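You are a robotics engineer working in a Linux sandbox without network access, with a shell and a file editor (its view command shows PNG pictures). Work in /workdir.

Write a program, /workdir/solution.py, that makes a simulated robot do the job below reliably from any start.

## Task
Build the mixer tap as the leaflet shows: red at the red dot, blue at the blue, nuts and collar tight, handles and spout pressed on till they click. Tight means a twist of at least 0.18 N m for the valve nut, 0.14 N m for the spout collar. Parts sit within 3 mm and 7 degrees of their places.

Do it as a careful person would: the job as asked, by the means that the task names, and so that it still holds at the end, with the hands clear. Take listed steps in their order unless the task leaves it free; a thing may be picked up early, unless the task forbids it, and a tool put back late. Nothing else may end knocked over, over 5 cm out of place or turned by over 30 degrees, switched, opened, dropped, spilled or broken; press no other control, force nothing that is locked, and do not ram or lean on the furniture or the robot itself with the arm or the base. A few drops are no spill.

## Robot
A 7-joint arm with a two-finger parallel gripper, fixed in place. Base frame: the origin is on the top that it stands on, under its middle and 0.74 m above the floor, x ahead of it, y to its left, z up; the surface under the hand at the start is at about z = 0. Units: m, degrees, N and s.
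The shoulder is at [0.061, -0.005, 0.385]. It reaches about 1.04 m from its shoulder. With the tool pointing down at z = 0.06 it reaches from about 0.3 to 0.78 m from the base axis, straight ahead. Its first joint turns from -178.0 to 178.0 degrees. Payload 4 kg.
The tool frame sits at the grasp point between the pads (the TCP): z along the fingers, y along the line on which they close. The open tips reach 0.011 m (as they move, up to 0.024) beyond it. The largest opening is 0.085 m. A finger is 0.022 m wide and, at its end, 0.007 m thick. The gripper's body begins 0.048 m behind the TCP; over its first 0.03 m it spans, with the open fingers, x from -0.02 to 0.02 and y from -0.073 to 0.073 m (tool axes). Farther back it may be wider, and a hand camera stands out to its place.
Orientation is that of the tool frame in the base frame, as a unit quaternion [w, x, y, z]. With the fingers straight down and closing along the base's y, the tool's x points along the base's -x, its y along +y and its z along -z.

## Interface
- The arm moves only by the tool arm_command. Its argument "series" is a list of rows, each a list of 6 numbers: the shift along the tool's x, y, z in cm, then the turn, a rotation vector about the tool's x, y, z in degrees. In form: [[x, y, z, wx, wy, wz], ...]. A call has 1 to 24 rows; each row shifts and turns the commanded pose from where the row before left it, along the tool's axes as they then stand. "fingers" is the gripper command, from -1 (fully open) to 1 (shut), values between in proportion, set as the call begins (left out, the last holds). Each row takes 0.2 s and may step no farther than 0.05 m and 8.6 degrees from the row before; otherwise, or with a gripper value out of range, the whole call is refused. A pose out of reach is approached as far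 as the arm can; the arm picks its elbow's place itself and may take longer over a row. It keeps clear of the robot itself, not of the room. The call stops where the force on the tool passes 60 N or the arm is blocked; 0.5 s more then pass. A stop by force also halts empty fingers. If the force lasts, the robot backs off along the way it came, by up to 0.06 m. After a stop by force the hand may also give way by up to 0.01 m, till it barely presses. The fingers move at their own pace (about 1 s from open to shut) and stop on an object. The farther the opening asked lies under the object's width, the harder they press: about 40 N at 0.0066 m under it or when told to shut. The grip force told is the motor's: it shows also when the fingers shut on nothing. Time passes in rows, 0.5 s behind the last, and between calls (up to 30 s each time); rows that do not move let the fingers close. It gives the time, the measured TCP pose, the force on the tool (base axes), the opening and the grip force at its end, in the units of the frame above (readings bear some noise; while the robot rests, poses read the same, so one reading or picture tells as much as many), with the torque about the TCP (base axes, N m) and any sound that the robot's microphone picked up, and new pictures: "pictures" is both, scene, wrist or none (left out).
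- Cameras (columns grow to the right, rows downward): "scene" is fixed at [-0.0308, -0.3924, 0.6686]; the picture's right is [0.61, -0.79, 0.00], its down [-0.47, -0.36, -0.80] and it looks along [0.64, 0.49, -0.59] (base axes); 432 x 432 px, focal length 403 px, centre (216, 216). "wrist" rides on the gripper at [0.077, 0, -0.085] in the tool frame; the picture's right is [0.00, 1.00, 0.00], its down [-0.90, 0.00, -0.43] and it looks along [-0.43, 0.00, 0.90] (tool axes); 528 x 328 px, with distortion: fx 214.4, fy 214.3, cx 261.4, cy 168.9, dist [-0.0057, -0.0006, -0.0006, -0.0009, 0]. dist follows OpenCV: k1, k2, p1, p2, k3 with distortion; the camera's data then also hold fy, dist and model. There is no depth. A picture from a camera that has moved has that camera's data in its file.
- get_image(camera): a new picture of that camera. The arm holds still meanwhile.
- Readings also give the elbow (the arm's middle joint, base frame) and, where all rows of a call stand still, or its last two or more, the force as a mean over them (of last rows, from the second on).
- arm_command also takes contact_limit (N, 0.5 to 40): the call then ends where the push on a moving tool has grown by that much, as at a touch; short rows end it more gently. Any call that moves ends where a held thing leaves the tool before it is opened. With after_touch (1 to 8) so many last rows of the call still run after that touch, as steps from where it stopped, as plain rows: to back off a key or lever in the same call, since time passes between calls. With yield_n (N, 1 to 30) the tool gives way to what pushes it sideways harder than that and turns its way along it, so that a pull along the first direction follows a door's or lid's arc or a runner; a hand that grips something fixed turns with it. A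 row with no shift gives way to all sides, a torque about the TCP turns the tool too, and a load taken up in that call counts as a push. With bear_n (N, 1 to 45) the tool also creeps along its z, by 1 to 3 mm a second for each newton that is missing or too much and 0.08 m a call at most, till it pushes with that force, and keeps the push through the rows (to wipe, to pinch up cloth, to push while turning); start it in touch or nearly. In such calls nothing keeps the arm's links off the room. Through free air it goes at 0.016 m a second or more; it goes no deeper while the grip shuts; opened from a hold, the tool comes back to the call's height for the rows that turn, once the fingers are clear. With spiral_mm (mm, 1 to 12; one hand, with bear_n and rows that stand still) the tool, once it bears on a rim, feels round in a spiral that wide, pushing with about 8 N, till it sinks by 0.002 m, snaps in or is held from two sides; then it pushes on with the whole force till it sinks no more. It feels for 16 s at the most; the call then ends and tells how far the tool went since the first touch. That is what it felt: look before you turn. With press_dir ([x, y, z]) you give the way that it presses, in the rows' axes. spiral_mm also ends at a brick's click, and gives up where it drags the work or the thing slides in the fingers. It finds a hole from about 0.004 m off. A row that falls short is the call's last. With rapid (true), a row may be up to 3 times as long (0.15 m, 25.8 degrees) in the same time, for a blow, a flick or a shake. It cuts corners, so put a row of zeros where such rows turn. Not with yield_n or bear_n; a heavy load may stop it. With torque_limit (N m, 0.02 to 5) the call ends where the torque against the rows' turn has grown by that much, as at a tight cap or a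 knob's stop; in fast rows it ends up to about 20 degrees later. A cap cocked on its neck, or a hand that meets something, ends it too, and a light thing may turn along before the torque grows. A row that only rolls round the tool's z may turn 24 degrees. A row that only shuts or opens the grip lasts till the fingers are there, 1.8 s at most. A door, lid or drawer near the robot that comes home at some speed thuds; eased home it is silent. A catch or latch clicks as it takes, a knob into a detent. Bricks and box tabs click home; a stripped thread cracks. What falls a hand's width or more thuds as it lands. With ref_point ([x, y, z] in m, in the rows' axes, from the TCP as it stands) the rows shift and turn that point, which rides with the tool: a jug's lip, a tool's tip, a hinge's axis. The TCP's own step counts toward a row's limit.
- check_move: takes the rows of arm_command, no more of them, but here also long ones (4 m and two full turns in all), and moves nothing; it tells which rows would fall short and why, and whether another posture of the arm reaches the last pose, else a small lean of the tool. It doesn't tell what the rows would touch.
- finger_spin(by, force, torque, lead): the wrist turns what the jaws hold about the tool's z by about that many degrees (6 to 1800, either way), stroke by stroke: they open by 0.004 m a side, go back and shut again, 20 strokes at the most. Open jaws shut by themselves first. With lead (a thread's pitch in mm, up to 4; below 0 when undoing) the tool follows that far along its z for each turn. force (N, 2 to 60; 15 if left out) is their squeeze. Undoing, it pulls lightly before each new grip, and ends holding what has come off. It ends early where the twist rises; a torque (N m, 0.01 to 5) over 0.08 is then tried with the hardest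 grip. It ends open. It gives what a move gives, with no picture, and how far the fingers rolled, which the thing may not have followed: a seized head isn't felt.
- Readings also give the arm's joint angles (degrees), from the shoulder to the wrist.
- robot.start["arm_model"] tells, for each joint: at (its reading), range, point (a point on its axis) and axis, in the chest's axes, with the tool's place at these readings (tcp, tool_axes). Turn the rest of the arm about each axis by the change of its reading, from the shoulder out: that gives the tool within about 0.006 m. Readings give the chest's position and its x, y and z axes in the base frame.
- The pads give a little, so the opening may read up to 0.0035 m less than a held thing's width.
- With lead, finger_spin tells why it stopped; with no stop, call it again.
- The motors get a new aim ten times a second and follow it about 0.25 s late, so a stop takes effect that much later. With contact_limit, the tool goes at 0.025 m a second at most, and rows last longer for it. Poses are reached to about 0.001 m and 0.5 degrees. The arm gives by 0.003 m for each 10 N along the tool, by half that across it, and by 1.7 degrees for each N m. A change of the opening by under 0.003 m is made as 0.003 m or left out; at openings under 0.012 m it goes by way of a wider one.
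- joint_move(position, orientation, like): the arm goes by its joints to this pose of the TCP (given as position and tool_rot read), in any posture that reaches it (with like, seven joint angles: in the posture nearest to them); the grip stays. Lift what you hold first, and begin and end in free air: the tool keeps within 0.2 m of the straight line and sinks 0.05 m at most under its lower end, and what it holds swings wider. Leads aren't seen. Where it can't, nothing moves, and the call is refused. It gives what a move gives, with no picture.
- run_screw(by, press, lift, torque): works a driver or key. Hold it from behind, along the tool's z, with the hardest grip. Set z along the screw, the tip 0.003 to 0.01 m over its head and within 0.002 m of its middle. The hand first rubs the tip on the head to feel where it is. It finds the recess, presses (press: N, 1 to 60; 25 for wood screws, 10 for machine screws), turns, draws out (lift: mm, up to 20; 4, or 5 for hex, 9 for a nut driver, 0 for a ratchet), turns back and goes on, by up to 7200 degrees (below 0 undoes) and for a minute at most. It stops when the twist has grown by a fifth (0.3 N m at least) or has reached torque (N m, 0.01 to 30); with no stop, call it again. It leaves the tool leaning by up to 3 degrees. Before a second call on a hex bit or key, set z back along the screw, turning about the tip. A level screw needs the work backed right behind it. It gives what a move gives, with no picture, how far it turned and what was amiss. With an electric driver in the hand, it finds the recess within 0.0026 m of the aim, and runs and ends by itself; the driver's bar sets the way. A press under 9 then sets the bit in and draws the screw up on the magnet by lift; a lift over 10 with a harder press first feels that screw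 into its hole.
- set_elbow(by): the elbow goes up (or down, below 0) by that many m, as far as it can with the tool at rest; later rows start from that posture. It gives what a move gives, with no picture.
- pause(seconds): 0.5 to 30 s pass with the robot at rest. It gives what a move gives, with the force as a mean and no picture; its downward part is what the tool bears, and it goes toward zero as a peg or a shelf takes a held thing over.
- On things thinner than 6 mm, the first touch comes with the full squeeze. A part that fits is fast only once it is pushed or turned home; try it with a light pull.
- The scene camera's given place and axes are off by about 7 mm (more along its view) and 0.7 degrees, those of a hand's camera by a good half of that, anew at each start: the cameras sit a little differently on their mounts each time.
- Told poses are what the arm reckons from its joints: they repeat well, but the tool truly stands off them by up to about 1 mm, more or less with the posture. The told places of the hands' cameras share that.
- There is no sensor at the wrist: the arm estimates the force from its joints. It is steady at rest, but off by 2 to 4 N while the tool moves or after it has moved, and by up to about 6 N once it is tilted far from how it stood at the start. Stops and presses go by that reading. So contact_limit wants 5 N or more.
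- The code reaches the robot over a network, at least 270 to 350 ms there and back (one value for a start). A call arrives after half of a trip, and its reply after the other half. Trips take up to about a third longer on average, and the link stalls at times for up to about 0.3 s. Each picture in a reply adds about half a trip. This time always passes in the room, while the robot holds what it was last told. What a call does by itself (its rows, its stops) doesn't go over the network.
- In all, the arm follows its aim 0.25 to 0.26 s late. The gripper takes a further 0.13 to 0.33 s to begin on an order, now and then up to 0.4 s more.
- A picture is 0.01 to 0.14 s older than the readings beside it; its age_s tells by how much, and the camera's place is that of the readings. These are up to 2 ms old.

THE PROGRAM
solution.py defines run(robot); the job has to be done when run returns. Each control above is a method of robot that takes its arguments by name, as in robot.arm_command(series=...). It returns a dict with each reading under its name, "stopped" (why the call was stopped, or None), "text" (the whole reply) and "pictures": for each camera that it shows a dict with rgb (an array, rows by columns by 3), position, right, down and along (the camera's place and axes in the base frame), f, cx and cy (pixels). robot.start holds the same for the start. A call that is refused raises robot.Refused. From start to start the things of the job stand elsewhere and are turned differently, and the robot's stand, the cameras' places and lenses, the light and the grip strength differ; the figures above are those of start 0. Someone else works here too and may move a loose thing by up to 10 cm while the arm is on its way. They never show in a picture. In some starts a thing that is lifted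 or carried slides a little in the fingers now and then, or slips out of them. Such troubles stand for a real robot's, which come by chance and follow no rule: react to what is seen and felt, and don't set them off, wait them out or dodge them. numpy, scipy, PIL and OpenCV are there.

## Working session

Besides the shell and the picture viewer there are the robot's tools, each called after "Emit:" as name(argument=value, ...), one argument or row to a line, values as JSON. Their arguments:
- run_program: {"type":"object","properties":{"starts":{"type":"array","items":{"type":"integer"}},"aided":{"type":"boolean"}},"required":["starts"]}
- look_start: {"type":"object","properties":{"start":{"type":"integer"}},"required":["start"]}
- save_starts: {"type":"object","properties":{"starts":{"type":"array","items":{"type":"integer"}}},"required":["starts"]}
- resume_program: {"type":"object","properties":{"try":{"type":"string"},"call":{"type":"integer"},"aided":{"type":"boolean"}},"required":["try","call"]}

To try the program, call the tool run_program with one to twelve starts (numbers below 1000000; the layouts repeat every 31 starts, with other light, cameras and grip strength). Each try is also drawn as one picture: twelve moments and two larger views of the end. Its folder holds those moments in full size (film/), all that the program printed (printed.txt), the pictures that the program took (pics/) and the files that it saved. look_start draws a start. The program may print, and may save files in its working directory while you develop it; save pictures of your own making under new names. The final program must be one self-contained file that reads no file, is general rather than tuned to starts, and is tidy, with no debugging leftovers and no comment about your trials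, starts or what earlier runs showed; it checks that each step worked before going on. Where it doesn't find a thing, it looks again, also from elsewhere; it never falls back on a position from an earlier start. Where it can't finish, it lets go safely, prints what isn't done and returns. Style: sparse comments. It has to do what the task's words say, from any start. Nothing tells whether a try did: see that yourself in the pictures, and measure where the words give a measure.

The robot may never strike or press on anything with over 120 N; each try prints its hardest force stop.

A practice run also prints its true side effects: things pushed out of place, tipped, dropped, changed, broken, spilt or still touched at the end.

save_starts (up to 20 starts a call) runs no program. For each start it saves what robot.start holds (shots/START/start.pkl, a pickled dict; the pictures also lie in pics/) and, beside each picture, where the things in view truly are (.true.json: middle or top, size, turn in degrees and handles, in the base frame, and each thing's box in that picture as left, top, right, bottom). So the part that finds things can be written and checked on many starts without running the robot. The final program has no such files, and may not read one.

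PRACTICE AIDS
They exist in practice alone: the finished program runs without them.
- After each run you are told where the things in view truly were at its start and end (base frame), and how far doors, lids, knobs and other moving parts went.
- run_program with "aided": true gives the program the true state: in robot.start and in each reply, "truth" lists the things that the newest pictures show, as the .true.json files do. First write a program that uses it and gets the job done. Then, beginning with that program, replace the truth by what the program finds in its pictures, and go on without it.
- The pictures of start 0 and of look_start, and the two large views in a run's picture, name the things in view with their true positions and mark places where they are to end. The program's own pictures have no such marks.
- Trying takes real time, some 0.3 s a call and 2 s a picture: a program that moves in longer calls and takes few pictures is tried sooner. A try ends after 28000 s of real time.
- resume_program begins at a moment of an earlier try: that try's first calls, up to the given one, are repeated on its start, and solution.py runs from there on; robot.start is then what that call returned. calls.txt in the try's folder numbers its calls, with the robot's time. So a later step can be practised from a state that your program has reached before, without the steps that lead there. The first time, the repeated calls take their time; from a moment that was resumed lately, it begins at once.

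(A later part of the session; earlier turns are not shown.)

```bash
cd /workdir && ls && wc -l src/*.py && cat src/10_base.py src/20_kit.py src/25_hand.py src/30_shot.py
```

```text
bak
dev
pics
runs
shots
solution.py
src
start0
tmp
  179 src/10_base.py
   93 src/20_kit.py
   69 src/25_hand.py
  178 src/30_shot.py
  181 src/40_find.py
  163 src/50_arm.py
  136 src/60_table.py
  385 src/70_worker.py
  354 src/80_job.py
 1738 total
"""Builds the mixer tap in the leaflet's order: seals, cartridges, nuts, bush, collar, shrouds,
handles, spout. Lengths are in metres, angles in degrees."""
from contextlib import suppress
from dataclasses import dataclass, replace
from functools import cached_property

import cv2
import numpy as np
from scipy import ndimage
from scipy.optimize import least_squares, linear_sum_assignment
from scipy.spatial import KDTree
from scipy.spatial.transform import Rotation

EX, EY, UP = np.eye(3)


class Trouble(Exception):
    """A step did not work out."""


class Blocked(Trouble):
    """There is no free way for the hand."""


# ---------------------------------------------------------------- geometry

def unit(v):
    return v / np.maximum(np.linalg.norm(v, axis=-1, keepdims=True), 1e-12)


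def wrap(angle, period=360.0):
    return (angle + period / 2) % period - period / 2


def heading(v):
    return float(np.degrees(np.arctan2(v[1], v[0])))


def angle_between(a, b):
    return float(np.degrees(np.arccos(np.clip(unit(a) @ unit(b), -1, 1))))


def turn(axis, angle):
    return Rotation.from_rotvec(np.asarray(axis, float) * np.radians(angle)).as_matrix()


def lattice(*axes):
    return np.stack(np.meshgrid(*axes, indexing="ij"), -1).reshape(-1, len(axes)).astype(float)


def span(low, high, step):
    return np.linspace(low, high, int(np.ceil(abs(high - low) / step - 1e-9)) + 1)


class Pose:
    def __init__(self, p=(0, 0, 0), R=None):
        self.p = np.array(p, float)
        self.R = np.eye(3) if R is None else np.array(R, float)

    def __matmul__(self, other):
        return Pose(self.out(other.p), self.R @ other.R)

    def out(self, points):
        return np.asarray(points) @ self.R.T + self.p

    def into(self, points):
        return (np.asarray(points) - self.p) @ self.R

    def inverse(self):
        return Pose(-self.p @ self.R, self.R.T)

    def shifted(self, shift):
        return Pose(self.p + shift, self.R)

    def at_height(self, z):
        return Pose([self.p[0], self.p[1], z], self.R)

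    def turned(self, axis, angle, about=None):
        about = self.p if about is None else about
        R = turn(axis, angle)
        return Pose(about + R @ (self.p - about), R @ self.R)

    def gap(self, other):
        """Distance and angle to another pose."""
        angle = np.degrees(Rotation.from_matrix(self.R.T @ other.R).magnitude())
        return np.linalg.norm(other.p - self.p), angle

    @property
    def yaw(self):
        return heading(self.R[:, 0])

    @property
    def tilt(self):
        return angle_between(self.R[:, 2], UP)


def standing(xy, z=0.0, yaw=0.0):
    return Pose([xy[0], xy[1], z], turn(UP, yaw))


def mean_pose(poses):
    R = Rotation.from_matrix([pose.R for pose in poses]).mean().as_matrix()
    return Pose(np.mean([pose.p for pose in poses], axis=0), R)


def hanging(xy, z, yaw):
    """A tool pose with the fingers straight down and the camera towards yaw."""
    return Pose([xy[0], xy[1], z], turn(UP, yaw) @ np.diag([1.0, -1.0, -1.0]))


class Shape:
    """Edge model of a thing: circles (radius, centre), rods (radius, from, to), straight edges.
    The rods of a bare shape only hide what is behind them."""

    def __init__(self, circles=(), rods=(), lines=(), bare=False):
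        def point(v):
            return UP * v if np.isscalar(v) else np.array(v, float)
        self.circles = [(r, point(c)) for r, c in circles]
        self.rods = [(r, point(a), point(b)) for r, a, b in rods]
        self.lines = [(point(a), point(b)) for a, b in lines]
        self.bare = bare

    def outline(self, eye, step):
        """Points and tangents of the edges that are seen from eye, in the thing's own frame."""
        points, tangents, lines = [], [], list(self.lines)
        for r, centre in self.circles:
            a = np.linspace(0, 2 * np.pi, max(8, int(2 * np.pi * r / step)), endpoint=False)
            points.append(centre + r * np.c_[np.cos(a), np.sin(a), 0 * a])
            tangents.append(np.c_[-np.sin(a), np.cos(a), 0 * a])
        for r, a, b in [] if self.bare else self.rods:
            side = r * unit(np.cross(b - a, eye - a))
            lines += [(a + side, b + side), (a - side, b - side)]
        for a, b in lines:
            n = max(1, round(np.linalg.norm(b - a) / step))
            points.append(a + np.outer((np.arange(n) + 0.5) / n, b - a))
            tangents.append(np.tile(unit(b - a), (n, 1)))
        points, tangents = np.vstack(points), np.vstack(tangents)
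        seen = ~self.hides(points, eye)
        return points[seen], tangents[seen]

    def hides(self, points, eye, grow=-0.0003):
        """Which points have one of the rods between them and eye."""
        ray = unit(eye - points)
        hidden = np.zeros(len(points), bool)
        for r, a, b in self.rods:
            axis = unit(b - a)
            height, climb = (points - a) @ axis, ray @ axis + 1e-9
            offset, drift = points - a - np.outer(height, axis), ray - np.outer(climb, axis)
            speed = (drift ** 2).sum(1) + 1e-12
            nearest = -(offset * drift).sum(1) / speed
            chord = nearest ** 2 - ((offset ** 2).sum(1) - (r + grow) ** 2) / speed
            half = np.sqrt(np.maximum(chord, 0))
            ends = np.sort([(-grow - height) / climb,
                            (np.linalg.norm(b - a) + grow - height) / climb], axis=0)
            enter = np.maximum(np.maximum(nearest - half, ends[0]), 0)
            hidden |= enter < np.minimum(nearest + half, ends[1])
        return hidden

    def skin(self, step=0.006):
        """Points on the rods' surfaces."""
        points = []
        for r, a, b in self.rods:
            u = unit(np.cross(b - a, [0.3, 0.5, 0.8]))
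            v = unit(np.cross(b - a, u))
            angles = np.linspace(0, 2 * np.pi, max(8, int(2 * np.pi * r / step)), endpoint=False)
            ring = r * (np.outer(np.cos(angles), u) + np.outer(np.sin(angles), v))
            points += [a + t * unit(b - a) + ring for t in span(0, np.linalg.norm(b - a), step)]
            points += [a + ring[::2] / 2, b + ring[::2] / 2]
        return np.vstack(points)


def loop(corners):
    return list(zip(corners, corners[1:] + corners[:1]))


def rectangle(half_x, half_y, z):
    return loop([(-half_x, -half_y, z), (half_x, -half_y, z), (half_x, half_y, z), (-half_x, half_y, z)])


# ---------------------------------------------------------------- the kit

@dataclass(frozen=True, eq=False)
class Kind:
    """A sort of part. Its frame is at its foot. Standing, it is gripped with the finger tips at the
    height tips; lying, at its waist. falls lists the (tilt, spin) in which it can lie after a drop."""
    name: str
    colour: str
    shape: Shape
    height: float
    width: float
    tips: float
    waist: float
    falls: tuple = ((90, 0), (180, 0))
    squeeze: float = 0.012
    play: float = 0.014
    period: int = 0
    grip_yaws: tuple = tuple(range(0, 360, 10))

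    @property
    def opening(self):
        return self.width + self.play

    @cached_property
    def skin(self):
        return np.r_[self.shape.skin(), [self.height * UP]]

    def middle(self, pose):
        return pose.out(self.height / 2 * UP)

    def resting(self, place, R):
        """The pose in which it rests at the level of a place, with its middle over it."""
        return Pose(place - self.middle(Pose(R=R)), R).at_height(place[2] - (self.skin @ R[2]).min())

    def stances(self, place, tilt, spin):
        return [self.resting(place, turn(UP, yaw) @ turn(EY, tilt) @ turn(UP, spin))
                for yaw in range(0, 360 if tilt % 180 else self.period or 1, 10)]


def ring(radius, height, hole, bore):
    return Shape([(radius, 0.0005), (radius, height), (hole, height), (bore, 0)], [(radius, 0, height)])


def cartridge(colour):
    shape = Shape([(0.0098, 0.0005), (0.0098, 0.019), (0.0039, 0.053)], [(0.0098, 0, 0.019), (0.0039, 0.019, 0.053)])
    return Kind(colour + " cartridge", colour, shape, 0.054, 0.008, 0.034, 0.042, ((90, 0),))


def handle(colour):
    arms = [(0.0055, turn(UP, a) @ [0.012, 0, 0.0178], turn(UP, a) @ [0.0255, 0, 0.0178]) for a in range(0, 360, 90)]
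    shape = Shape([(0.0123, 0.0005), (0.0072, 0.0277), (0.0045, 0)], [(0.0123, 0, 0.0245)] + arms)
    return Kind(colour + " handle", colour, shape, 0.028, 0.038, 0.008, 0.018, ((88, 45), (40, 45), (180, 45)),
                period=90, grip_yaws=(45, 135, 225, 315))


def swan_neck(start):
    arch = [(0.046 - 0.046 * np.cos(a), 0, 0.11 + 0.046 * np.sin(a)) for a in np.linspace(0, np.pi, 11)]
    bends, outlet = [(0, 0, start)] + arch + [(0.092, 0, 0.106)], (0.092, 0, 0.09)
    return Shape([(0.008, start), (0.0105, bends[-1]), (0.0105, outlet)],
                 [(0.008, a, b) for a, b in zip(bends, bends[1:])] + [(0.0105, bends[-1], outlet)])


SEAL = Kind("seal", "black", ring(0.0098, 0.0138, 0.0037, 0.0037), 0.014, 0.019, 0.007, 0.012, ((90, 0),))
NUT = Kind("nut", "brass", ring(0.0174, 0.0138, 0.0062, 0.0143), 0.014, 0.035, 0.003, 0.012)
BUSH = Kind("bush", "pale", ring(0.0111, 0.0265, 0.0086, 0.0086), 0.027, 0.0222, 0.014, 0.022, ((90, 0),), 0.004)
COLLAR = Kind("collar", "pale", ring(0.019, 0.0137, 0.009, 0.0155), 0.014, 0.0385, 0.003, 0.012)
# Chrome mirrors the table, so the shroud's hole is its surest edge and counts four times.
SHROUD = Kind("shroud", "pale", Shape([(0.0222, 0.0005), (0.0197, 0.0257), (0.0195, 0)] + 4 * [(0.0049, 0.027)],
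                                      [(0.0222, 0, 0.02)]), 0.027, 0.044, 0.008, 0.016)
CARTRIDGES = {colour: cartridge(colour) for colour in ("red", "blue")}
HANDLES = {colour: handle(colour) for colour in ("red", "blue")}
SPOUT = Kind("spout", "pale", swan_neck(0), 0.164, 0.016, 0.098, 0.07, ((90, 91.5), (90, -91.5)),
             play=0.026, period=360, grip_yaws=(0, 180))
SMALL_PARTS = [SEAL, SEAL, NUT, NUT, SHROUD, SHROUD, BUSH, COLLAR, *CARTRIDGES.values(), *HANDLES.values()]

BLOCK_PLATE, BLOCK_TOP = 0.006, 0.047
BLOCK = Shape([(0.0215, BLOCK_TOP), (0.0215, BLOCK_PLATE)], [(0.0215, 0, BLOCK_TOP)],
              rectangle(0.035, 0.035, BLOCK_PLATE))
NECK = swan_neck(0.042)

# The board's frame: x along it, the coloured dots towards -y.
BOARD_HALF, BOARD_TOP, SOCKET_PITCH, RIM = (0.124, 0.0445), 0.014, 0.075, 0.0711
DOTS = np.array([(-SOCKET_PITCH, -0.0366, BOARD_TOP), (SOCKET_PITCH, -0.0366, BOARD_TOP)])
SOCKET_RADII = {-SOCKET_PITCH: (0.01405, 0.0106), 0.0: (0.0151, 0.012), SOCKET_PITCH: (0.01405, 0.0106)}
BOARD = Shape([(0.0059, dot) for dot in DOTS] + [(r, (x, 0, RIM)) for x, radii in SOCKET_RADII.items() for r in radii],
              [(radii[0], (x, 0, BOARD_TOP), (x, 0, RIM)) for x, radii in SOCKET_RADII.items()],
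              rectangle(*BOARD_HALF, BOARD_TOP), bare=True)

# The leaflet's frame: x along its lower edge, leaning back towards +y.
LEAFLET_CORNERS = [(-0.21, 0, 0.002), (0.21, 0, 0.002), (0.21, 0.139, 0.264), (-0.21, 0.139, 0.264)]
LEAFLET = Shape(lines=loop(LEAFLET_CORNERS))


# ---------------------------------------------------------------- the hand

FULL_OPENING = 0.085


def tip_reach(opening):
    """How far the finger tips stand beyond the TCP; they swing on links."""
    return np.sqrt(0.0575 ** 2 - (opening / 2 - 0.0055) ** 2) - 0.0332


def finger_boxes(opening):
    """Pads, links and palm as (low, high) corners in the tool frame."""
    tip, inner = tip_reach(opening), opening / 2
    boxes = [((-0.02, -0.07, -0.11), (0.02, 0.07, -0.048))]
    for half, near, far, back, front in ((0.011, inner, inner + 0.008, tip - 0.02, tip),
                                         (0.011, inner, inner + 0.014, tip - 0.04, tip - 0.02),
                                         (0.02, inner, inner + 0.031, tip - 0.058, tip - 0.038),
                                         (0.02, inner / 2, min(inner + 0.045, 0.074), -0.06, tip - 0.055)):
        boxes += [((-half, near, back), (half, far, front)), ((-half, -far, back), (half, -near, front))]
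    return boxes


def in_palm(points):
    return ((np.abs(points[:, 0]) < 0.022) & (np.abs(points[:, 1]) < 0.07) & (points[:, 2] < -0.045)).any()


def pad_edges(opening):
    tip = tip_reach(opening)
    return Shape(lines=[((x, y, tip - 0.02), (x, y, tip - 0.002))
                        for x in (-0.011, 0.011) for y in (-opening / 2, opening / 2)])


WRIST_BOXES = [((0.059, -0.016, -0.115), (0.101, 0.016, -0.072)),
               ((0.03, -0.016, -0.135), (0.08, 0.016, -0.09)),
               ((0.03, -0.051, -0.17), (0.081, 0.051, -0.132)),
               ((-0.059, -0.022, -0.121), (-0.03, 0.022, -0.074))]
WRIST_RODS = [(0.042, -0.23 * UP, -0.08 * UP), (0.05, -0.37 * UP, -0.16 * UP)]


class Hand:
    """The room that the hand takes up at an opening, with the part that it holds."""

    def __init__(self, opening, kind=None, in_hand=None):
        self.boxes, self.rods = np.array(finger_boxes(opening) + WRIST_BOXES), list(WRIST_RODS)
        self.corners = np.vstack([lattice(*box.T) for box in self.boxes] + [-0.37 * UP])
        extent = self.corners
        if kind:
            self.rods += [(r, in_hand.out(a), in_hand.out(b)) for r, a, b in kind.shape.rods]
            extent = np.r_[extent, in_hand.out(kind.skin)]
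        self.low, self.high = extent.min(0), extent.max(0)

    def clearance(self, tools, points, enough=0.02):
        """The least distance from the points at any of the poses; 0 if the hand is in the table."""
        gap = enough
        for tool in tools:
            q = tool.into(points)
            q = q[((q > self.low - gap) & (q < self.high + gap)).all(1)]
            if len(q):
                beyond = np.maximum(np.maximum(self.boxes[:, :1] - q, q - self.boxes[:, 1:]), 0)
                gap = min(gap, np.sqrt((beyond ** 2).sum(2).min()))
                for radius, a, b in self.rods:
                    along = (q - a) @ unit(b - a)
                    aside = np.maximum(np.linalg.norm(q - a - np.outer(along, unit(b - a)), axis=1) - radius, 0)
                    gap = min(gap, np.hypot(aside, along - np.clip(along, 0, np.linalg.norm(b - a))).min())
            if gap == 0 or tool.out(self.corners)[:, 2].min() < 0.0005:
                return 0.0
        return gap


# ---------------------------------------------------------------- pictures

def camera_pose(picture):
    axes = np.c_[picture["right"], picture["down"], picture["along"]]
    return Pose(picture["position"], Rotation.from_matrix(axes).as_matrix())


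class Shot:
    """A picture and its camera; mount corrects the told place, axes and focal length."""

    def __init__(self, picture, mount=None, tool=None, opening=None):
        self.picture, self.tool, self.opening = picture, tool, opening
        self.told = camera_pose(picture)
        self.centre = np.array([picture["cx"], picture["cy"]], float)
        self.dist = np.array(picture.get("dist", np.zeros(5)), float)
        self.remount(np.zeros(7) if mount is None else mount)
        self.rgb = cv2.GaussianBlur(np.asarray(picture["rgb"], np.float32), (0, 0), 0.6)
        self.open = self._not_hand(7 if mount is None else 2)
        self.dx = cv2.Sobel(self.rgb, cv2.CV_32F, 1, 0) / 8
        self.dy = cv2.Sobel(self.rgb, cv2.CV_32F, 0, 1) / 8
        xx, xy, yy = (self.dx ** 2).sum(2), (self.dx * self.dy).sum(2), (self.dy ** 2).sum(2)
        self.grain = 3 * np.sqrt(np.median((xx + yy)[self.open > 0])) + 1.5
        scale = self.open / (xx + yy + self.grain ** 2)
        self.busy = (xx + yy) * scale
        self.edge = np.dstack([(xx - yy) * scale, 2 * xy * scale])
        pixels = self.rgb[self.open > 0][::7]
        dull = pixels[np.ptp(pixels, axis=1) <= 0.25 * pixels.max(1)]
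        self.grey = np.median(dull if len(dull) > 100 else pixels, axis=0)

    def crisp(self):
        """The same view without soft shading, such as shadows."""
        fine = 128 + 3 * (self.rgb - cv2.GaussianBlur(self.rgb, (0, 0), 1.5))
        return Shot(dict(self.picture, rgb=fine), self.mount, self.tool, self.opening)

    def remount(self, mount):
        self.mount = mount
        self.eye = self.told @ Pose(mount[:3], Rotation.from_rotvec(mount[3:6]).as_matrix())
        f = self.picture["f"]
        self.focal = np.array([f, self.picture.get("fy", f)]) * (1 + mount[6])

    def _not_hand(self, margin):
        mask = np.ones(self.rgb.shape[:2], np.uint8)
        if self.tool is not None:
            for low, high in finger_boxes(self.opening):
                corners = self.pixels(self.tool.out(lattice(*zip(low, high))))
                cv2.fillConvexPoly(mask, cv2.convexHull(np.rint(corners).astype(np.int32)), 0)
        return cv2.erode(mask, np.ones((2 * margin + 1,) * 2, np.uint8)).astype(np.float32)

    def colour(self, name, pixels):
        """How much the pixels are of a colour, against the grey of the table."""
        def ramp(value, low, high):
            return np.clip((value - low) / (high - low), 0, 1)
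        r, g, b = np.moveaxis((sample(self.rgb, pixels) + 4) / (self.grey + 4), -1, 0)
        top = np.maximum(np.maximum(r, g), b)
        yellow = (g - b) / (g + b)
        warm = ramp((g - b) / np.maximum(r - b, 0.01), 0.3, 0.45)
        tint = ramp(1 - np.minimum(np.minimum(r, g), b) / top, 0.25, 0.45)
        dark = ramp(top, 0.7, 0.5)
        return {"red": ramp((r - g) / (r + g), 0.12, 0.25) * (1 - warm),
                "blue": ramp((b - r) / (b + r), 0.1, 0.25),
                "brass": ramp(yellow, 0.15, 0.35) * warm,
                "wood": ramp(yellow, 0.06, 0.15) * warm,
                "black": dark * (1 - tint),
                "pale": (1 - dark) * (1 - tint)}[name]

    def pixels(self, points):
        q = self.eye.into(points)
        depth = np.maximum(q[..., 2], 1e-3)
        x, y = np.clip(q[..., 0] / depth, -2.5, 2.5), np.clip(q[..., 1] / depth, -2.5, 2.5)
        k1, k2, p1, p2, k3 = self.dist
        rr = x * x + y * y
        gain = 1 + rr * (k1 + rr * (k2 + rr * k3))
        return np.stack([x * gain + 2 * p1 * x * y + p2 * (rr + 2 * x * x),
                         y * gain + p1 * (rr + 2 * y * y) + 2 * p2 * x * y], -1) * self.focal + self.centre

    def normals(self, points, tangents):
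        along = unit(self.pixels(points + 1e-4 * tangents) - self.pixels(points))
        return np.c_[-along[:, 1], along[:, 0]]

    def pixel_size(self, point):
        return max(self.eye.into(point)[2], 0.02) / self.focal[0]

    def sees(self, points):
        return sample(self.open, self.pixels(points)) > 0.99


def sample(layer, pixels):
    flat = np.asarray(pixels, np.float32).reshape(-1, 2)
    block = np.pad(flat, ((0, -len(flat) % 256), (0, 0))).reshape(-1, 256, 2)
    values = cv2.remap(layer, block, None, cv2.INTER_LINEAR).reshape(-1, *layer.shape[2:])
    return values[:len(flat)].reshape(np.shape(pixels)[:-1] + layer.shape[2:])


def doubled(directions):
    """Directions at twice their angle, so that opposite ones are equal."""
    x, y = directions.T
    return np.c_[x * x - y * y, 2 * x * y]


def edge_scores(shot, shape, pose, shifts, spacing=2.0):
    """How well the picture's edges follow the outline at each shift, and how much of it is in view."""
    points, tangents = shape.outline(pose.into(shot.eye.p), spacing * shot.pixel_size(pose.p))
    points = pose.out(points)
    pixels = shot.pixels(points + shifts[:, None])
    agree = (sample(shot.edge, pixels) * doubled(shot.normals(points, tangents @ pose.R.T))).sum(2)
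    return agree.mean(1), sample(shot.open, pixels).mean(1)


def search(shots, shape, poses, shifts, spacing=2.0):
    """The best of the poses, each tried at all shifts, and its score."""
    best = (poses[0], -1.0)
    for pose in poses:
        agree, seen = np.sum([edge_scores(s, shape, pose, shifts, spacing) for s in shots], axis=0)
        scores = agree / np.maximum(seen, 0.6)
        if scores.max() > best[1]:
            best = (pose.shifted(shifts[scores.argmax()]), float(scores.max()))
    return best


def level_shifts(reach, step):
    return lattice(span(-reach, reach, step), span(-reach, reach, step), [0])


def match(shots, shape, pose):
    return search(shots, shape, [pose], np.zeros((1, 3)))[1]


def trace(shot, shape, pose, reach):
    """Pairs outline points with the picture's nearest edges: points, pixels, normals, weights."""
    points, tangents = shape.outline(pose.into(shot.eye.p), 1.5 * shot.pixel_size(pose.p))
    pixels = shot.pixels(pose.out(points))
    normals = shot.normals(pose.out(points), tangents @ pose.R.T)
    offsets = span(-reach, reach, 0.5)
    probes = pixels[:, None] + offsets[:, None] * normals[:, None]
    across = (sample(shot.dx, probes) * normals[:, None, :1] + sample(shot.dy, probes) * normals[:, None, 1:])
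    slope = ndimage.gaussian_filter1d(np.linalg.norm(across, axis=2), 0.8, axis=1, mode="nearest")
    before, here, after = slope[:, :-2], slope[:, 1:-1], slope[:, 2:]
    peaks = ((here > before) & (here >= after)) * here ** 2 / (here ** 2 + (2 * shot.grain) ** 2)
    row = np.arange(len(points))
    col = (peaks * np.exp(-(offsets[1:-1] / reach) ** 2)).argmax(1)
    a, b, c = before[row, col], here[row, col], after[row, col]
    offset = offsets[1:-1][col] + np.clip(0.25 * (c - a) / np.maximum(2 * b - a - c, 1e-6), -0.5, 0.5)
    found = pixels + offset[:, None] * normals
    return points, found, normals, peaks[row, col] * (sample(shot.open, found) > 0.99)


def evidence(shot, shape, pose):
    """Counts the outline points that lie right on an edge of their direction, against those that do not."""
    points, found, normals, weights = trace(shot, shape, pose, 2.0)
    near = np.exp(-((shot.pixels(pose.out(points)) - found) ** 2).sum(1) / 0.8)
    parallel = np.maximum((unit(sample(shot.edge, found)) * doubled(normals)).sum(1), 0) ** 4
    return (weights * near * parallel - 0.25) @ shot.sees(pose.out(points))


def misfit(shot, pose, pairs):
    points, found, normals, weights = pairs
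    return ((shot.pixels(pose.out(points)) - found) * normals).sum(1) * weights


def refine(shots, shape, pose, slides=(EX, EY), spins=(), about=None):
    """Fits the pose to the edges, sliding along and spinning about the given axes only."""
    def moved(x):
        new = pose
        for axis, angle in zip(spins, x[len(slides):]):
            new = new.turned(axis, angle, about)
        return new.shifted(x[:len(slides)] @ np.array(slides) / 1000)

    x = np.zeros(len(slides) + len(spins))
    for reach in (3.0, 2.0, 2.0):
        pairs = [trace(s, shape, moved(x), reach) for s in shots]

        def residuals(x):
            new = moved(x)
            return np.concatenate([misfit(s, new, p) for s, p in zip(shots, pairs)] + [0.02 * x])
        x = least_squares(residuals, x, loss="cauchy", f_scale=0.5, max_nfev=12).x
    return moved(x)
```

```bash
cd /workdir && cat src/40_find.py src/50_arm.py
```

```text
# ---------------------------------------------------------------- finding things

def peaks(values, size, count):
    """Indices of the highest local maxima."""
    places = np.argwhere((values == ndimage.maximum_filter(values, size)) & (values > 0))
    return places[np.argsort(-values[tuple(places.T)])[:count]]


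def board_guesses(shot, count=3):
    """Poses at which a board-sized patch of wood lies on the table."""
    cell = 0.008
    xs, ys = span(-0.3, 0.9, cell), span(-0.84, 0.84, cell)
    ground = lattice(xs, ys, [BOARD_TOP]).reshape(len(xs), len(ys), 3)
    wood = shot.colour("wood", shot.pixels(ground)) * shot.sees(ground)
    window = lattice(*[np.arange(-20, 21) * cell] * 2, [0])
    yaws, scores = np.arange(0, 180, 7.5), []
    for yaw in yaws:
        beyond = (np.abs(window @ turn(UP, yaw))[:, :2] - BOARD_HALF).max(1).reshape(41, 41)
        inside, around = (beyond < 0) & (beyond > -0.02), (beyond > 0.004) & (beyond < 0.03)
        scores.append(cv2.filter2D(wood, -1, inside / inside.sum() - around / around.sum()))
    best, which = np.max(scores, axis=0), np.argmax(scores, axis=0)
    return [standing((xs[i], ys[j]), 0, yaws[which[i, j]]) for i, j in peaks(best - 0.15, 9, count)]


def find_board(shot):
    """The likeliest pose of the board in one picture, and its score."""
    best = (None, 0.0)
    for guess in board_guesses(shot):
        poses = [guess.turned(UP, flip + a) for flip in (0, 180) for a in span(-7.5, 7.5, 1.5)]
        pose, _ = search([shot], BOARD, poses, level_shifts(0.014, 0.002), 4.0)
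        for flip in (0, 180):
            fitted = refine([shot], BOARD, pose.turned(UP, flip), (EX, EY, UP), (UP,))
            score = match([shot], BOARD, fitted)
            if score > best[1]:
                best = (fitted, score)
    return best


def calibrate(shots, board, mount):
    """Fits the hand camera's mount and the board's pose to pictures of the board."""
    fits = []
    for shot in shots:
        pose, _ = search([shot], BOARD, [board.turned(UP, a) for a in (-1.5, 0, 1.5)], level_shifts(0.026, 0.002), 4.0)
        pose = refine([shot], BOARD, pose, (EX, EY, UP), (UP,))
        if match([shot], BOARD, pose) > 0.4:
            fits.append((shot, pose))
    if len(fits) < 4:
        raise Trouble("the board does not show in the hand camera")
    loose = np.array([0.005] * 3 + [0.01] * 3 + [0.01])

    def settle(x):
        for shot, _ in fits:
            shot.remount(x[:7] * loose)
        return standing(x[7:9] / 1000, 0, x[9])

    x = np.r_[mount / loose, 1000 * board.p[:2], board.yaw]
    for _ in range(3):
        pairs = [(shot, trace(shot, BOARD, pose, 2.0)) for shot, pose in fits]

        def residuals(x):
            pose = settle(x)
            return np.concatenate([misfit(shot, pose, p) for shot, p in pairs] + [0.3 * x[:7]])
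        x = least_squares(residuals, x, loss="soft_l1", f_scale=0.3, max_nfev=30).x
        fits = [(shot, settle(x)) for shot, _ in fits]
    return x[:7] * loose, settle(x)


def best_views(shots, point, count=5):
    """The pictures that show a point from nearest by."""
    return sorted((s for s in shots if s.sees(point)), key=lambda s: np.linalg.norm(s.eye.p - point))[:count]


def share(shots, colour, points):
    """How much of what shows at the points is of that colour."""
    amount = sum((s.colour(colour, s.pixels(points)) * s.sees(points)).sum() for s in shots)
    return amount / max(sum(s.sees(points).sum() for s in shots), 1)


def find_leaflet(shots, board):
    behind = board @ standing((0, 0.25))
    views = best_views(shots, behind.p, 6)
    shifts = lattice(span(-0.2, 0.2, 0.05), span(-0.12, 0.15, 0.003), [0]) @ board.R.T
    pose, _ = search(views, Shape(lines=LEAFLET.lines[:1]), [behind.turned(UP, a) for a in span(-15, 15, 1)], shifts, 8.0)
    shifts = lattice(span(-0.2, 0.2, 0.003), span(-0.09, 0.03, 0.003), [0]) @ pose.R.T
    pose = refine(views, LEAFLET, search(views, LEAFLET, [pose], shifts, 16.0)[0], spins=(UP,))
    return pose, match(views, LEAFLET, pose)


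def table_map(shots, board, measure, height):
    """The mean of measure(shot, pixels) over the table round the board, with the cells' places."""
    xs, ys = span(-0.56, 0.56, 0.003), span(-0.4, 0.4, 0.003)
    cells = board.out(lattice(xs, ys, [height])).reshape(len(xs), len(ys), 3)
    total, weight = 0.0, 1e-6
    for shot in shots:
        pixels = shot.pixels(cells)
        nearness = sample(shot.open, pixels) / np.linalg.norm(cells - shot.eye.p, axis=2) ** 6
        total, weight = total + nearness * measure(shot, pixels), weight + nearness
    return total / weight, cells


def in_block(block, yaw):
    return standing(block.p, BLOCK_PLATE, yaw)


def fit_spout(shots, block):
    """The spout's pose in its block, and its score."""
    views = best_views(shots, block.p + 0.12 * UP, 6)
    if not views:
        return block, 0.0
    pose, _ = search(views, NECK, [in_block(block, a) for a in range(0, 360, 4)], level_shifts(0.002, 0.002), 4.0)
    pose = refine(views, NECK, pose, spins=(UP,))
    return pose, match(views, NECK, pose)


def find_block(shots, board, bare_table):
    wood, cells = table_map(shots, board, lambda shot, pixels: shot.colour("wood", pixels), BLOCK_PLATE)
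    wood = ndimage.gaussian_filter(wood * bare_table(cells), 5)
    best = (None, 0.0)
    for i, j in peaks(wood - 0.25, 15, 6):
        views = best_views(shots, cells[i, j], 4)
        poses = [standing(cells[i, j], 0, a) for a in range(0, 90, 6)]
        pose = refine(views, BLOCK, search(views, BLOCK, poses, level_shifts(0.02, 0.0025), 4.0)[0], spins=(UP,))
        best = max(best, (pose, match(views, BLOCK, pose)), key=lambda found: found[1])
    return best


def likeness(shots, kind, pose):
    """Edge score of a part at a pose, lessened where its colour is missing."""
    skin = pose.out(kind.skin)
    fit = min(1, share(shots, kind.colour, skin) / (0.55 if kind is SEAL else 0.3))
    if kind.colour in ("pale", "black"):
        fit *= np.clip(1.3 - 2 * sum(share(shots, colour, skin) for colour in ("red", "blue", "brass")), 0, 1)
    return fit * match(shots, kind.shape, pose)


def fit_part(shots, kind, poses, reach=0.012):
    """The pose of a part within reach of one of the poses."""
    shots = [shot.crisp() for shot in shots] if kind is SPOUT else shots
    step = np.clip(1.2 * shots[0].pixel_size(poses[0].p), reach / 12, 0.002)
    pose, _ = search(shots, kind.shape, poses, level_shifts(reach, step), 3.0)
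    return refine(shots, kind.shape, pose, spins=(UP,) if len(poses) > 1 else ())


def find_part(shots, kind, spot, fallen):
    """The pose of a part near a spot, and its likeness. If it may have fallen, all its stances are tried."""
    poses = [fit_part(shots, kind, kind.stances(spot, 0, 0))]
    if fallen:
        poses += [fit_part(shots, kind, kind.stances(spot, *fall), 0.01 + kind.height / 4) for fall in kind.falls]
        poses.sort(key=lambda pose: sum(evidence(shot, kind.shape, pose) for shot in shots))
    return poses[-1], likeness(shots, kind, poses[-1])


def find_lying_spout(shots, board, bare_table):
    busy, cells = table_map(shots, board, lambda shot, pixels: sample(shot.busy, pixels), 0.009)
    busy = busy * bare_table(cells)
    ridges = ndimage.gaussian_filter(busy, 1.5) - ndimage.gaussian_filter(busy, 5)
    guesses = []
    for pose in (pose for fall in SPOUT.falls for pose in SPOUT.stances(0 * UP, *fall)):
        stencil = np.histogram2d(*(pose.out(SPOUT.skin) @ board.R).T[:2], span(-0.1515, 0.1515, 0.003))[0] > 0
        scores = cv2.filter2D(ridges, -1, stencil / stencil.sum(), borderType=cv2.BORDER_CONSTANT)
        guesses.append((pose.shifted(cells.reshape(-1, 3)[scores.argmax()] * (1, 1, 0)), scores.max()))
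    pose, _ = max(guesses, key=lambda guess: guess[1])
    views = best_views(shots, SPOUT.middle(pose), 4) or shots
    pose = fit_part(views, SPOUT, [pose.turned(UP, a, SPOUT.middle(pose)) for a in span(-10, 10, 2)])
    return pose, likeness(views, SPOUT, pose)


def roundness(shot, pixels):
    """High where edges of all directions lie close together, as round a small thing."""
    def spread(layer):
        return cv2.GaussianBlur(layer, (0, 0), 5)
    mixed = spread(shot.busy ** 2) - np.linalg.norm(spread(shot.edge * shot.busy[..., None]), axis=2)
    return sample(np.log(np.maximum(mixed / 0.01, 1)), pixels)


def likely_spots(shots, board, bare_table, count):
    values, cells = table_map(shots, board, roundness, 0.012)
    values = ndimage.gaussian_filter(np.exp(values) * bare_table(cells), 2)
    return [cells[i, j] * (1, 1, 0) for i, j in peaks(values - 5, 9, count)]


# ---------------------------------------------------------------- the arm

SHOULDER = np.array([0.06, 0.0, 0.385])
UPPER_ARM, FOREARM, WRIST_TO_TCP = 0.4208, 0.3143, 0.3095


def polar(tool):
    """A tool pose as radius, azimuth and height about the shoulder, then roll and lean."""
    azimuth = heading(tool.p - SHOULDER)
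    R = turn(UP, -azimuth) @ tool.R
    lean = unit(np.cross(-UP, R[:, 2])) * angle_between(-UP, R[:, 2])
    roll = heading((turn(lean, -1) @ R)[:, 0])
    return np.array([np.hypot(*(tool.p - SHOULDER)[:2]), azimuth, tool.p[2], roll, lean[0], lean[1]])


def from_polar(c):
    return standing(SHOULDER, 0, c[1]) @ hanging((c[0], 0), c[2], c[3]).turned([c[4], c[5], 0], 1)


def line(start, end, step=0.047, angle=8.2):
    """Poses that lead straight from start to end."""
    distance, total = start.gap(end)
    count = max(1, int(np.ceil(max(distance / step, total / angle))))
    spin = Rotation.from_matrix(end.R @ start.R.T).as_rotvec(degrees=True)
    return [start.turned(spin, t).shifted(t * (end.p - start.p)) for t in np.arange(1, count + 1) / count]


def arc(start, end, step=0.048):
    """Poses that lead round the shoulder from one polar pose to another."""
    d = end - start
    length = np.linalg.norm([d[0], np.radians(d[1]) * max(start[0], end[0]), d[2]])
    count = max(1, int(length / step), int(abs(d[1] + d[3]) / 8.6))
    while True:
        poses = [from_polar(start + t * d) for t in np.linspace(0, 1, count + 1)]
        if (np.array([a.gap(b) for a, b in zip(poses, poses[1:])]) < (step, 8.4)).all():
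            return poses[1:]
        count += 1


def through(corners, step=0.047, angle=8.2):
    return [pose for a, b in zip(corners, corners[1:]) for pose in line(a, b, step, angle)]


def strain(tool):
    """How awkward a pose is for the arm with its elbow up; infinite if it is out of reach."""
    wrist = tool.p - WRIST_TO_TCP * tool.R[:, 2] - SHOULDER
    stretch = np.linalg.norm(wrist)
    if not 0.25 < stretch < 0.732:
        return np.inf
    side = unit(np.cross(UP, wrist))
    along = (UPPER_ARM ** 2 - FOREARM ** 2 + stretch ** 2) / (2 * stretch)
    elbow = along * unit(wrist) + np.sqrt(UPPER_ARM ** 2 - along ** 2) * np.cross(unit(wrist), side)
    bend = angle_between(wrist - elbow, tool.R[:, 2])
    swivel = abs(heading([tool.R[:, 2] @ np.cross(side, unit(wrist - elbow)), tool.R[:, 2] @ side]))
    if bend > 115:
        return np.inf
    excess = [(stretch - 0.7) / 0.02, (0.28 - stretch) / 0.02, (bend - 104) / 8, (12 - bend) / 12,
              min(swivel - 45, 90) / 45, (abs(polar(tool)[3]) - 135) / 30]
    return float((np.maximum(excess, 0) ** 2).sum())


class Arm:
    """The robot's calls in terms of poses. aim is the commanded pose, tool the measured one,
    and facing the azimuth of the work."""

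    def __init__(self, robot):
        self.robot, self.clicks, self.facing = robot, 0, 0.0
        self.take(robot.start)
        self.aim = self.tool

    def take(self, reading):
        w, x, y, z = reading["tool_rot"]
        self.tool = Pose(reading["position"], Rotation.from_quat([x, y, z, w]).as_matrix())
        self.opening, self.joints = reading["width"], np.array(reading["joint angles"])
        self.reading = reading
        self.clicks += any("snap" in row for row in reading["text"].splitlines() if row.startswith("heard"))

    def rows(self, poses):
        return [np.r_[100 * a.into(b.p), Rotation.from_matrix(a.R.T @ b.R).as_rotvec(degrees=True)].tolist()
                for a, b in zip([self.aim] + poses, poses)]

    def send(self, poses, opening=None, **options):
        """Moves through the poses; gives the reason if it ended early."""
        if opening is not None:
            options["fingers"] = float(np.clip(1 - 2 * opening / FULL_OPENING, -1, 1))
        for first in range(0, len(poses), 24):
            batch = poses[first:first + 24]
            self.take(self.robot.arm_command(series=self.rows(batch), **options))
            stop = self.reading["stopped"] or ("out of reach" if "out of reach" in self.reading["text"] else None)
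            if stop:
                way = unit(batch[-1].p - self.aim.p)
                on_line = self.aim.shifted(way * (way @ (self.tool.p - self.aim.p)))
                self.aim = on_line if "row's line" in stop else self.tool
                return stop
            self.aim = batch[-1]
        return None

    def grip(self, opening):
        self.send([self.aim], opening)

    def twist(self):
        return self.reading["ft_torque"][2]

    def polar(self):
        """Where the tool is; the last joint tells on which side of a half turn the roll lies."""
        c = polar(self.aim)
        c[3] = self.joints[6] + wrap(c[3] - self.joints[6])
        return c

    def rolled(self, angle, step, shift):
        """Poses that turn the hand about its own axis, counterclockwise seen from above, while it shifts."""
        count = max(1, int(np.ceil(abs(angle) / step)))
        return [self.aim.turned(-self.aim.R[:, 2], t * angle).shifted(t * shift) for t in np.arange(1, count + 1) / count]

    def reaches(self, poses):
        stride = -(-len(poses) // 24)
        return "fall short" not in self.robot.check_move(series=self.rows(poses[::-stride][::-1]))["text"]

    def move(self, poses, opening=None, **options):
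        stop = self.send(poses, opening, **options)
        if stop:
            raise Trouble(stop)

    def settle(self, target, tolerance=0.0005):
        """Brings the measured pose onto target. Tiny steps stick, so each goes by way of a short rise."""
        for _ in range(3):
            error = target.p - self.tool.p
            if np.hypot(*error[:2]) < tolerance and abs(error[2]) < 0.001 and self.tool.gap(target)[1] < 0.6:
                return
            goal = Pose(self.aim.p + error, target.R @ self.tool.R.T @ self.aim.R)
            self.move(through([self.aim, goal.shifted(0.004 * UP), goal, goal]))

    def raise_elbow(self):
        if abs(self.joints[2]) > 30:
            self.take(self.robot.set_elbow(by=0.3))
            self.aim = self.tool

    def unwind(self):
        """Takes up the usual posture again, high over the table, if the wrist has turned over."""
        self.aim = self.tool
        if abs(self.joints[4]) > 120:
            home = from_polar([0.45, self.facing, 0.37, 0, 0, 0])
            x, y, z, w = Rotation.from_matrix(home.R).as_quat().tolist()
            self.send(line(self.aim, self.aim.at_height(home.p[2])))
            with suppress(self.robot.Refused):
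                self.take(self.robot.joint_move(position=home.p.tolist(), orientation=[w, x, y, z],
                                                like=[self.facing, 20, 0, 80, 0, 80, 0]))
            self.aim = self.tool

    def feel(self, shift, limit=5):
        """Moves slowly until something is touched; tells whether it was."""
        stop = self.send(line(self.aim, self.aim.shifted(shift), 0.003), contact_limit=limit)
        if stop and "force on the tool changed" not in stop:
            raise Trouble(stop)
        return bool(stop)

    def bear(self, force, rows=8, **options):
        """Pushes straight down; gives what the robot tells of it."""
        self.send([self.aim] * rows, bear_n=force, press_dir=(-UP @ self.aim.R).tolist(), **options)
        self.aim = self.tool
        return self.reading["text"]
```

```bash
cd /workdir && cat src/60_table.py
```

```text
# ---------------------------------------------------------------- what is where

def cuboid(low, high, step):
    """Points on the faces of a box."""
    points = lattice(*[span(a, b, step) for a, b in zip(low, high)])
    return points[(np.isclose(points, low) | np.isclose(points, high)).any(1)]


STAND_POINTS = np.vstack([cuboid((-0.117, -0.132, 0.05), (0.122, 0.242, 0.112), 0.015),
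                          Shape(rods=[(0.11, 0, 0.05), (0.04, (-0.065, 0.185, 0.1), (-0.065, 0.185, 0.8)),
                                      (0.065, (0.06, 0, 0.1), (0.06, 0, 0.45))]).skin(0.02)])
BOARD_POINTS = np.vstack([cuboid((-0.124, -0.0445, 0), (0.124, 0.0445, BOARD_TOP), 0.007),
                          cuboid((-0.143, -0.01, 0), (0.143, 0.01, 0.005), 0.007),
                          cuboid((-SOCKET_PITCH, -0.011, 0.03), (SOCKET_PITCH, 0.011, 0.05), 0.007)]
                         + [Shape(rods=[(0.022, BOARD_TOP, 0.06), (0.015, 0.06, RIM)]).skin() + x * EX
                            for x in SOCKET_RADII])
BOARD_SPOTS = np.r_[lattice(span(-0.11, 0.11, 0.02), [-0.031, 0.031], [BOARD_TOP]),
                    lattice([-0.11, 0.11], [-0.01, 0.01], [BOARD_TOP])]
LEAFLET_POINTS = np.vstack([lattice(span(-0.212, 0.212, 0.012), span(0, 1, 0.035)) @ [EX, (0, 0.135, 0.266)],
                            lattice([-0.212, 0.212], span(0, 1, 0.04)) @ [EX, (0, -0.056, 0.266)] + 0.195 * EY,
                            lattice(span(-0.8, 0.8, 0.03), [0.22], span(0, 0.5, 0.03))])


@dataclass(eq=False)
class Part:
    kind: Kind
    pose: Pose = None
    fitted: bool = False

    def points(self):
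        return self.pose.out(self.kind.skin)

    def ground(self):
        """The place under its middle, on what bears it."""
        return np.r_[self.kind.middle(self.pose)[:2], self.points()[:, 2].min()]

    def stands(self):
        return self.pose is not None and self.pose.tilt < 5


class Table:
    """Where the things are. A part whose pose is None has to be looked for."""

    def __init__(self, board):
        self.board, self.leaflet, self.block = board, None, None
        self.spout = Part(SPOUT)
        self.parts = [Part(kind) for kind in SMALL_PARTS] + [self.spout]

    def loose(self, kind):
        return [part for part in self.parts if part.kind is kind and part.pose and not part.fitted]

    def missing(self):
        return [part for part in self.parts if not part.pose and part is not self.spout]

    def points(self, without=None):
        """Points on everything that the hand must keep clear of."""
        groups = [STAND_POINTS, self.board.out(BOARD_POINTS)]
        groups += [part.points() for part in self.parts if part.pose and part is not without]
        if self.leaflet:
            groups.append(self.leaflet.out(LEAFLET_POINTS))
        if self.block:
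            groups.append(self.block.out(np.r_[BLOCK.skin(), cuboid((-0.035, -0.035, 0), (0.035, 0.035, BLOCK_PLATE), 0.006)]))
        return np.vstack(groups)

    def bare(self, cells, margin=0.01):
        """Which places nothing known stands on."""
        def within(pose, half_x, half_y):
            return (np.abs(pose.into(cells)[..., :2]) < (half_x, half_y)).all(-1)
        taken = within(self.board, 0.126, 0.047) | within(self.board, 0.143, 0.012)
        taken |= np.hypot(cells[..., 0], cells[..., 1]) < 0.11
        if self.leaflet:
            taken |= within(self.leaflet @ standing((0, 0.2)), 0.215, 0.205)
        if self.block:
            taken |= within(self.block, 0.037, 0.037)
        for part in self.parts:
            if part.pose:
                away = np.linalg.norm((cells - part.kind.middle(part.pose))[..., :2], axis=-1)
                taken |= away < max(part.kind.width / 2, 0.01) + margin
        return ~taken

    def update(self, shots, upset=None):
        """Finds the leaflet, the spout and all loose parts anew. One of the kind upset may have fallen."""
        leaflet, score = find_leaflet(shots, self.board)
        note("leaflet", leaflet.p, score)  #DEV
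        self.leaflet = leaflet if score > 0.35 else self.leaflet
        loose = [part for part in self.parts if not part.fitted]
        before = {part: part.pose.p for part in loose if part.pose and part.kind is not upset}
        self.block = None
        for part in loose:
            part.pose = None
        block, score = find_block(shots, self.board, self.bare)
        note("block", block and block.p, score)  #DEV
        self.block = block if score > 0.2 else None
        if self.block and self.spout in loose:
            spout, score = fit_spout(shots, block)
            note("spout", spout.p, spout.yaw, score)  #DEV
            self.spout.pose = spout if score > 0.2 else None
        if not self.spout.pose:
            spout, score = find_lying_spout(shots, self.board, self.bare)
            note("lying spout", spout.p, spout.R[:, 2], spout.R[:, 0], score)  #DEV
            self.spout.pose = spout if score > 0.25 else None
        for fallen in ([upset], [upset], SMALL_PARTS):
            if self.missing():
                self.assign(shots, likely_spots(shots, self.board, self.bare, len(self.missing()) + 8), fallen, before)
        for part in [part for part in self.missing() if part.kind is upset][:1]:
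            self.search_board(shots, part)

    def assign(self, shots, spots, fallen, before):
        """Shares out the spots among the missing parts, in favour of those that were there before."""
        missing, fits = self.missing(), []
        for spot in spots:
            views = best_views(shots, spot, 4)
            if views:
                fits.append({kind: find_part(views, kind, spot, kind in fallen) for kind in {p.kind for p in missing}})
        scores = np.zeros((len(fits), len(missing)))
        for row, col in np.ndindex(scores.shape):
            pose, score = fits[row][missing[col].kind]
            scores[row, col] = score * (1.5 if np.linalg.norm(pose.p - before.get(missing[col], np.inf)) < 0.005 else 1)
        for row, col in sorted(zip(*linear_sum_assignment(-scores)), key=lambda cell: -scores[cell]):
            kind = missing[col].kind
            pose, _ = fits[row][kind]
            note("found", missing[col].kind.name, pose.p, round(pose.yaw), round(pose.tilt), round(_, 2))  #DEV
            if scores[row, col] > (0.26 if kind.colour in HANDLES else 0.33) and self.bare(kind.middle(pose), 0.002):
                missing[col].pose = pose

    def search_board(self, shots, part):
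        """Looks for a part that has fallen on the board, beside the tap."""
        fits = [find_part(best_views(shots, spot, 4), part.kind, spot, True) for spot in self.board.out(BOARD_SPOTS)]
        for pose, score in sorted(fits, key=lambda fit: -fit[1]):
            x, y, _ = np.abs(self.board.into(pose.out(part.kind.skin))).T
            note("on board", part.kind.name, self.board.into(pose.p), round(pose.yaw), round(pose.tilt), round(score, 2))  #DEV
            if score > 0.33 and np.hypot(np.maximum(x - SOCKET_PITCH, 0), y).min() > 0.005:
                part.pose = pose
                return
```

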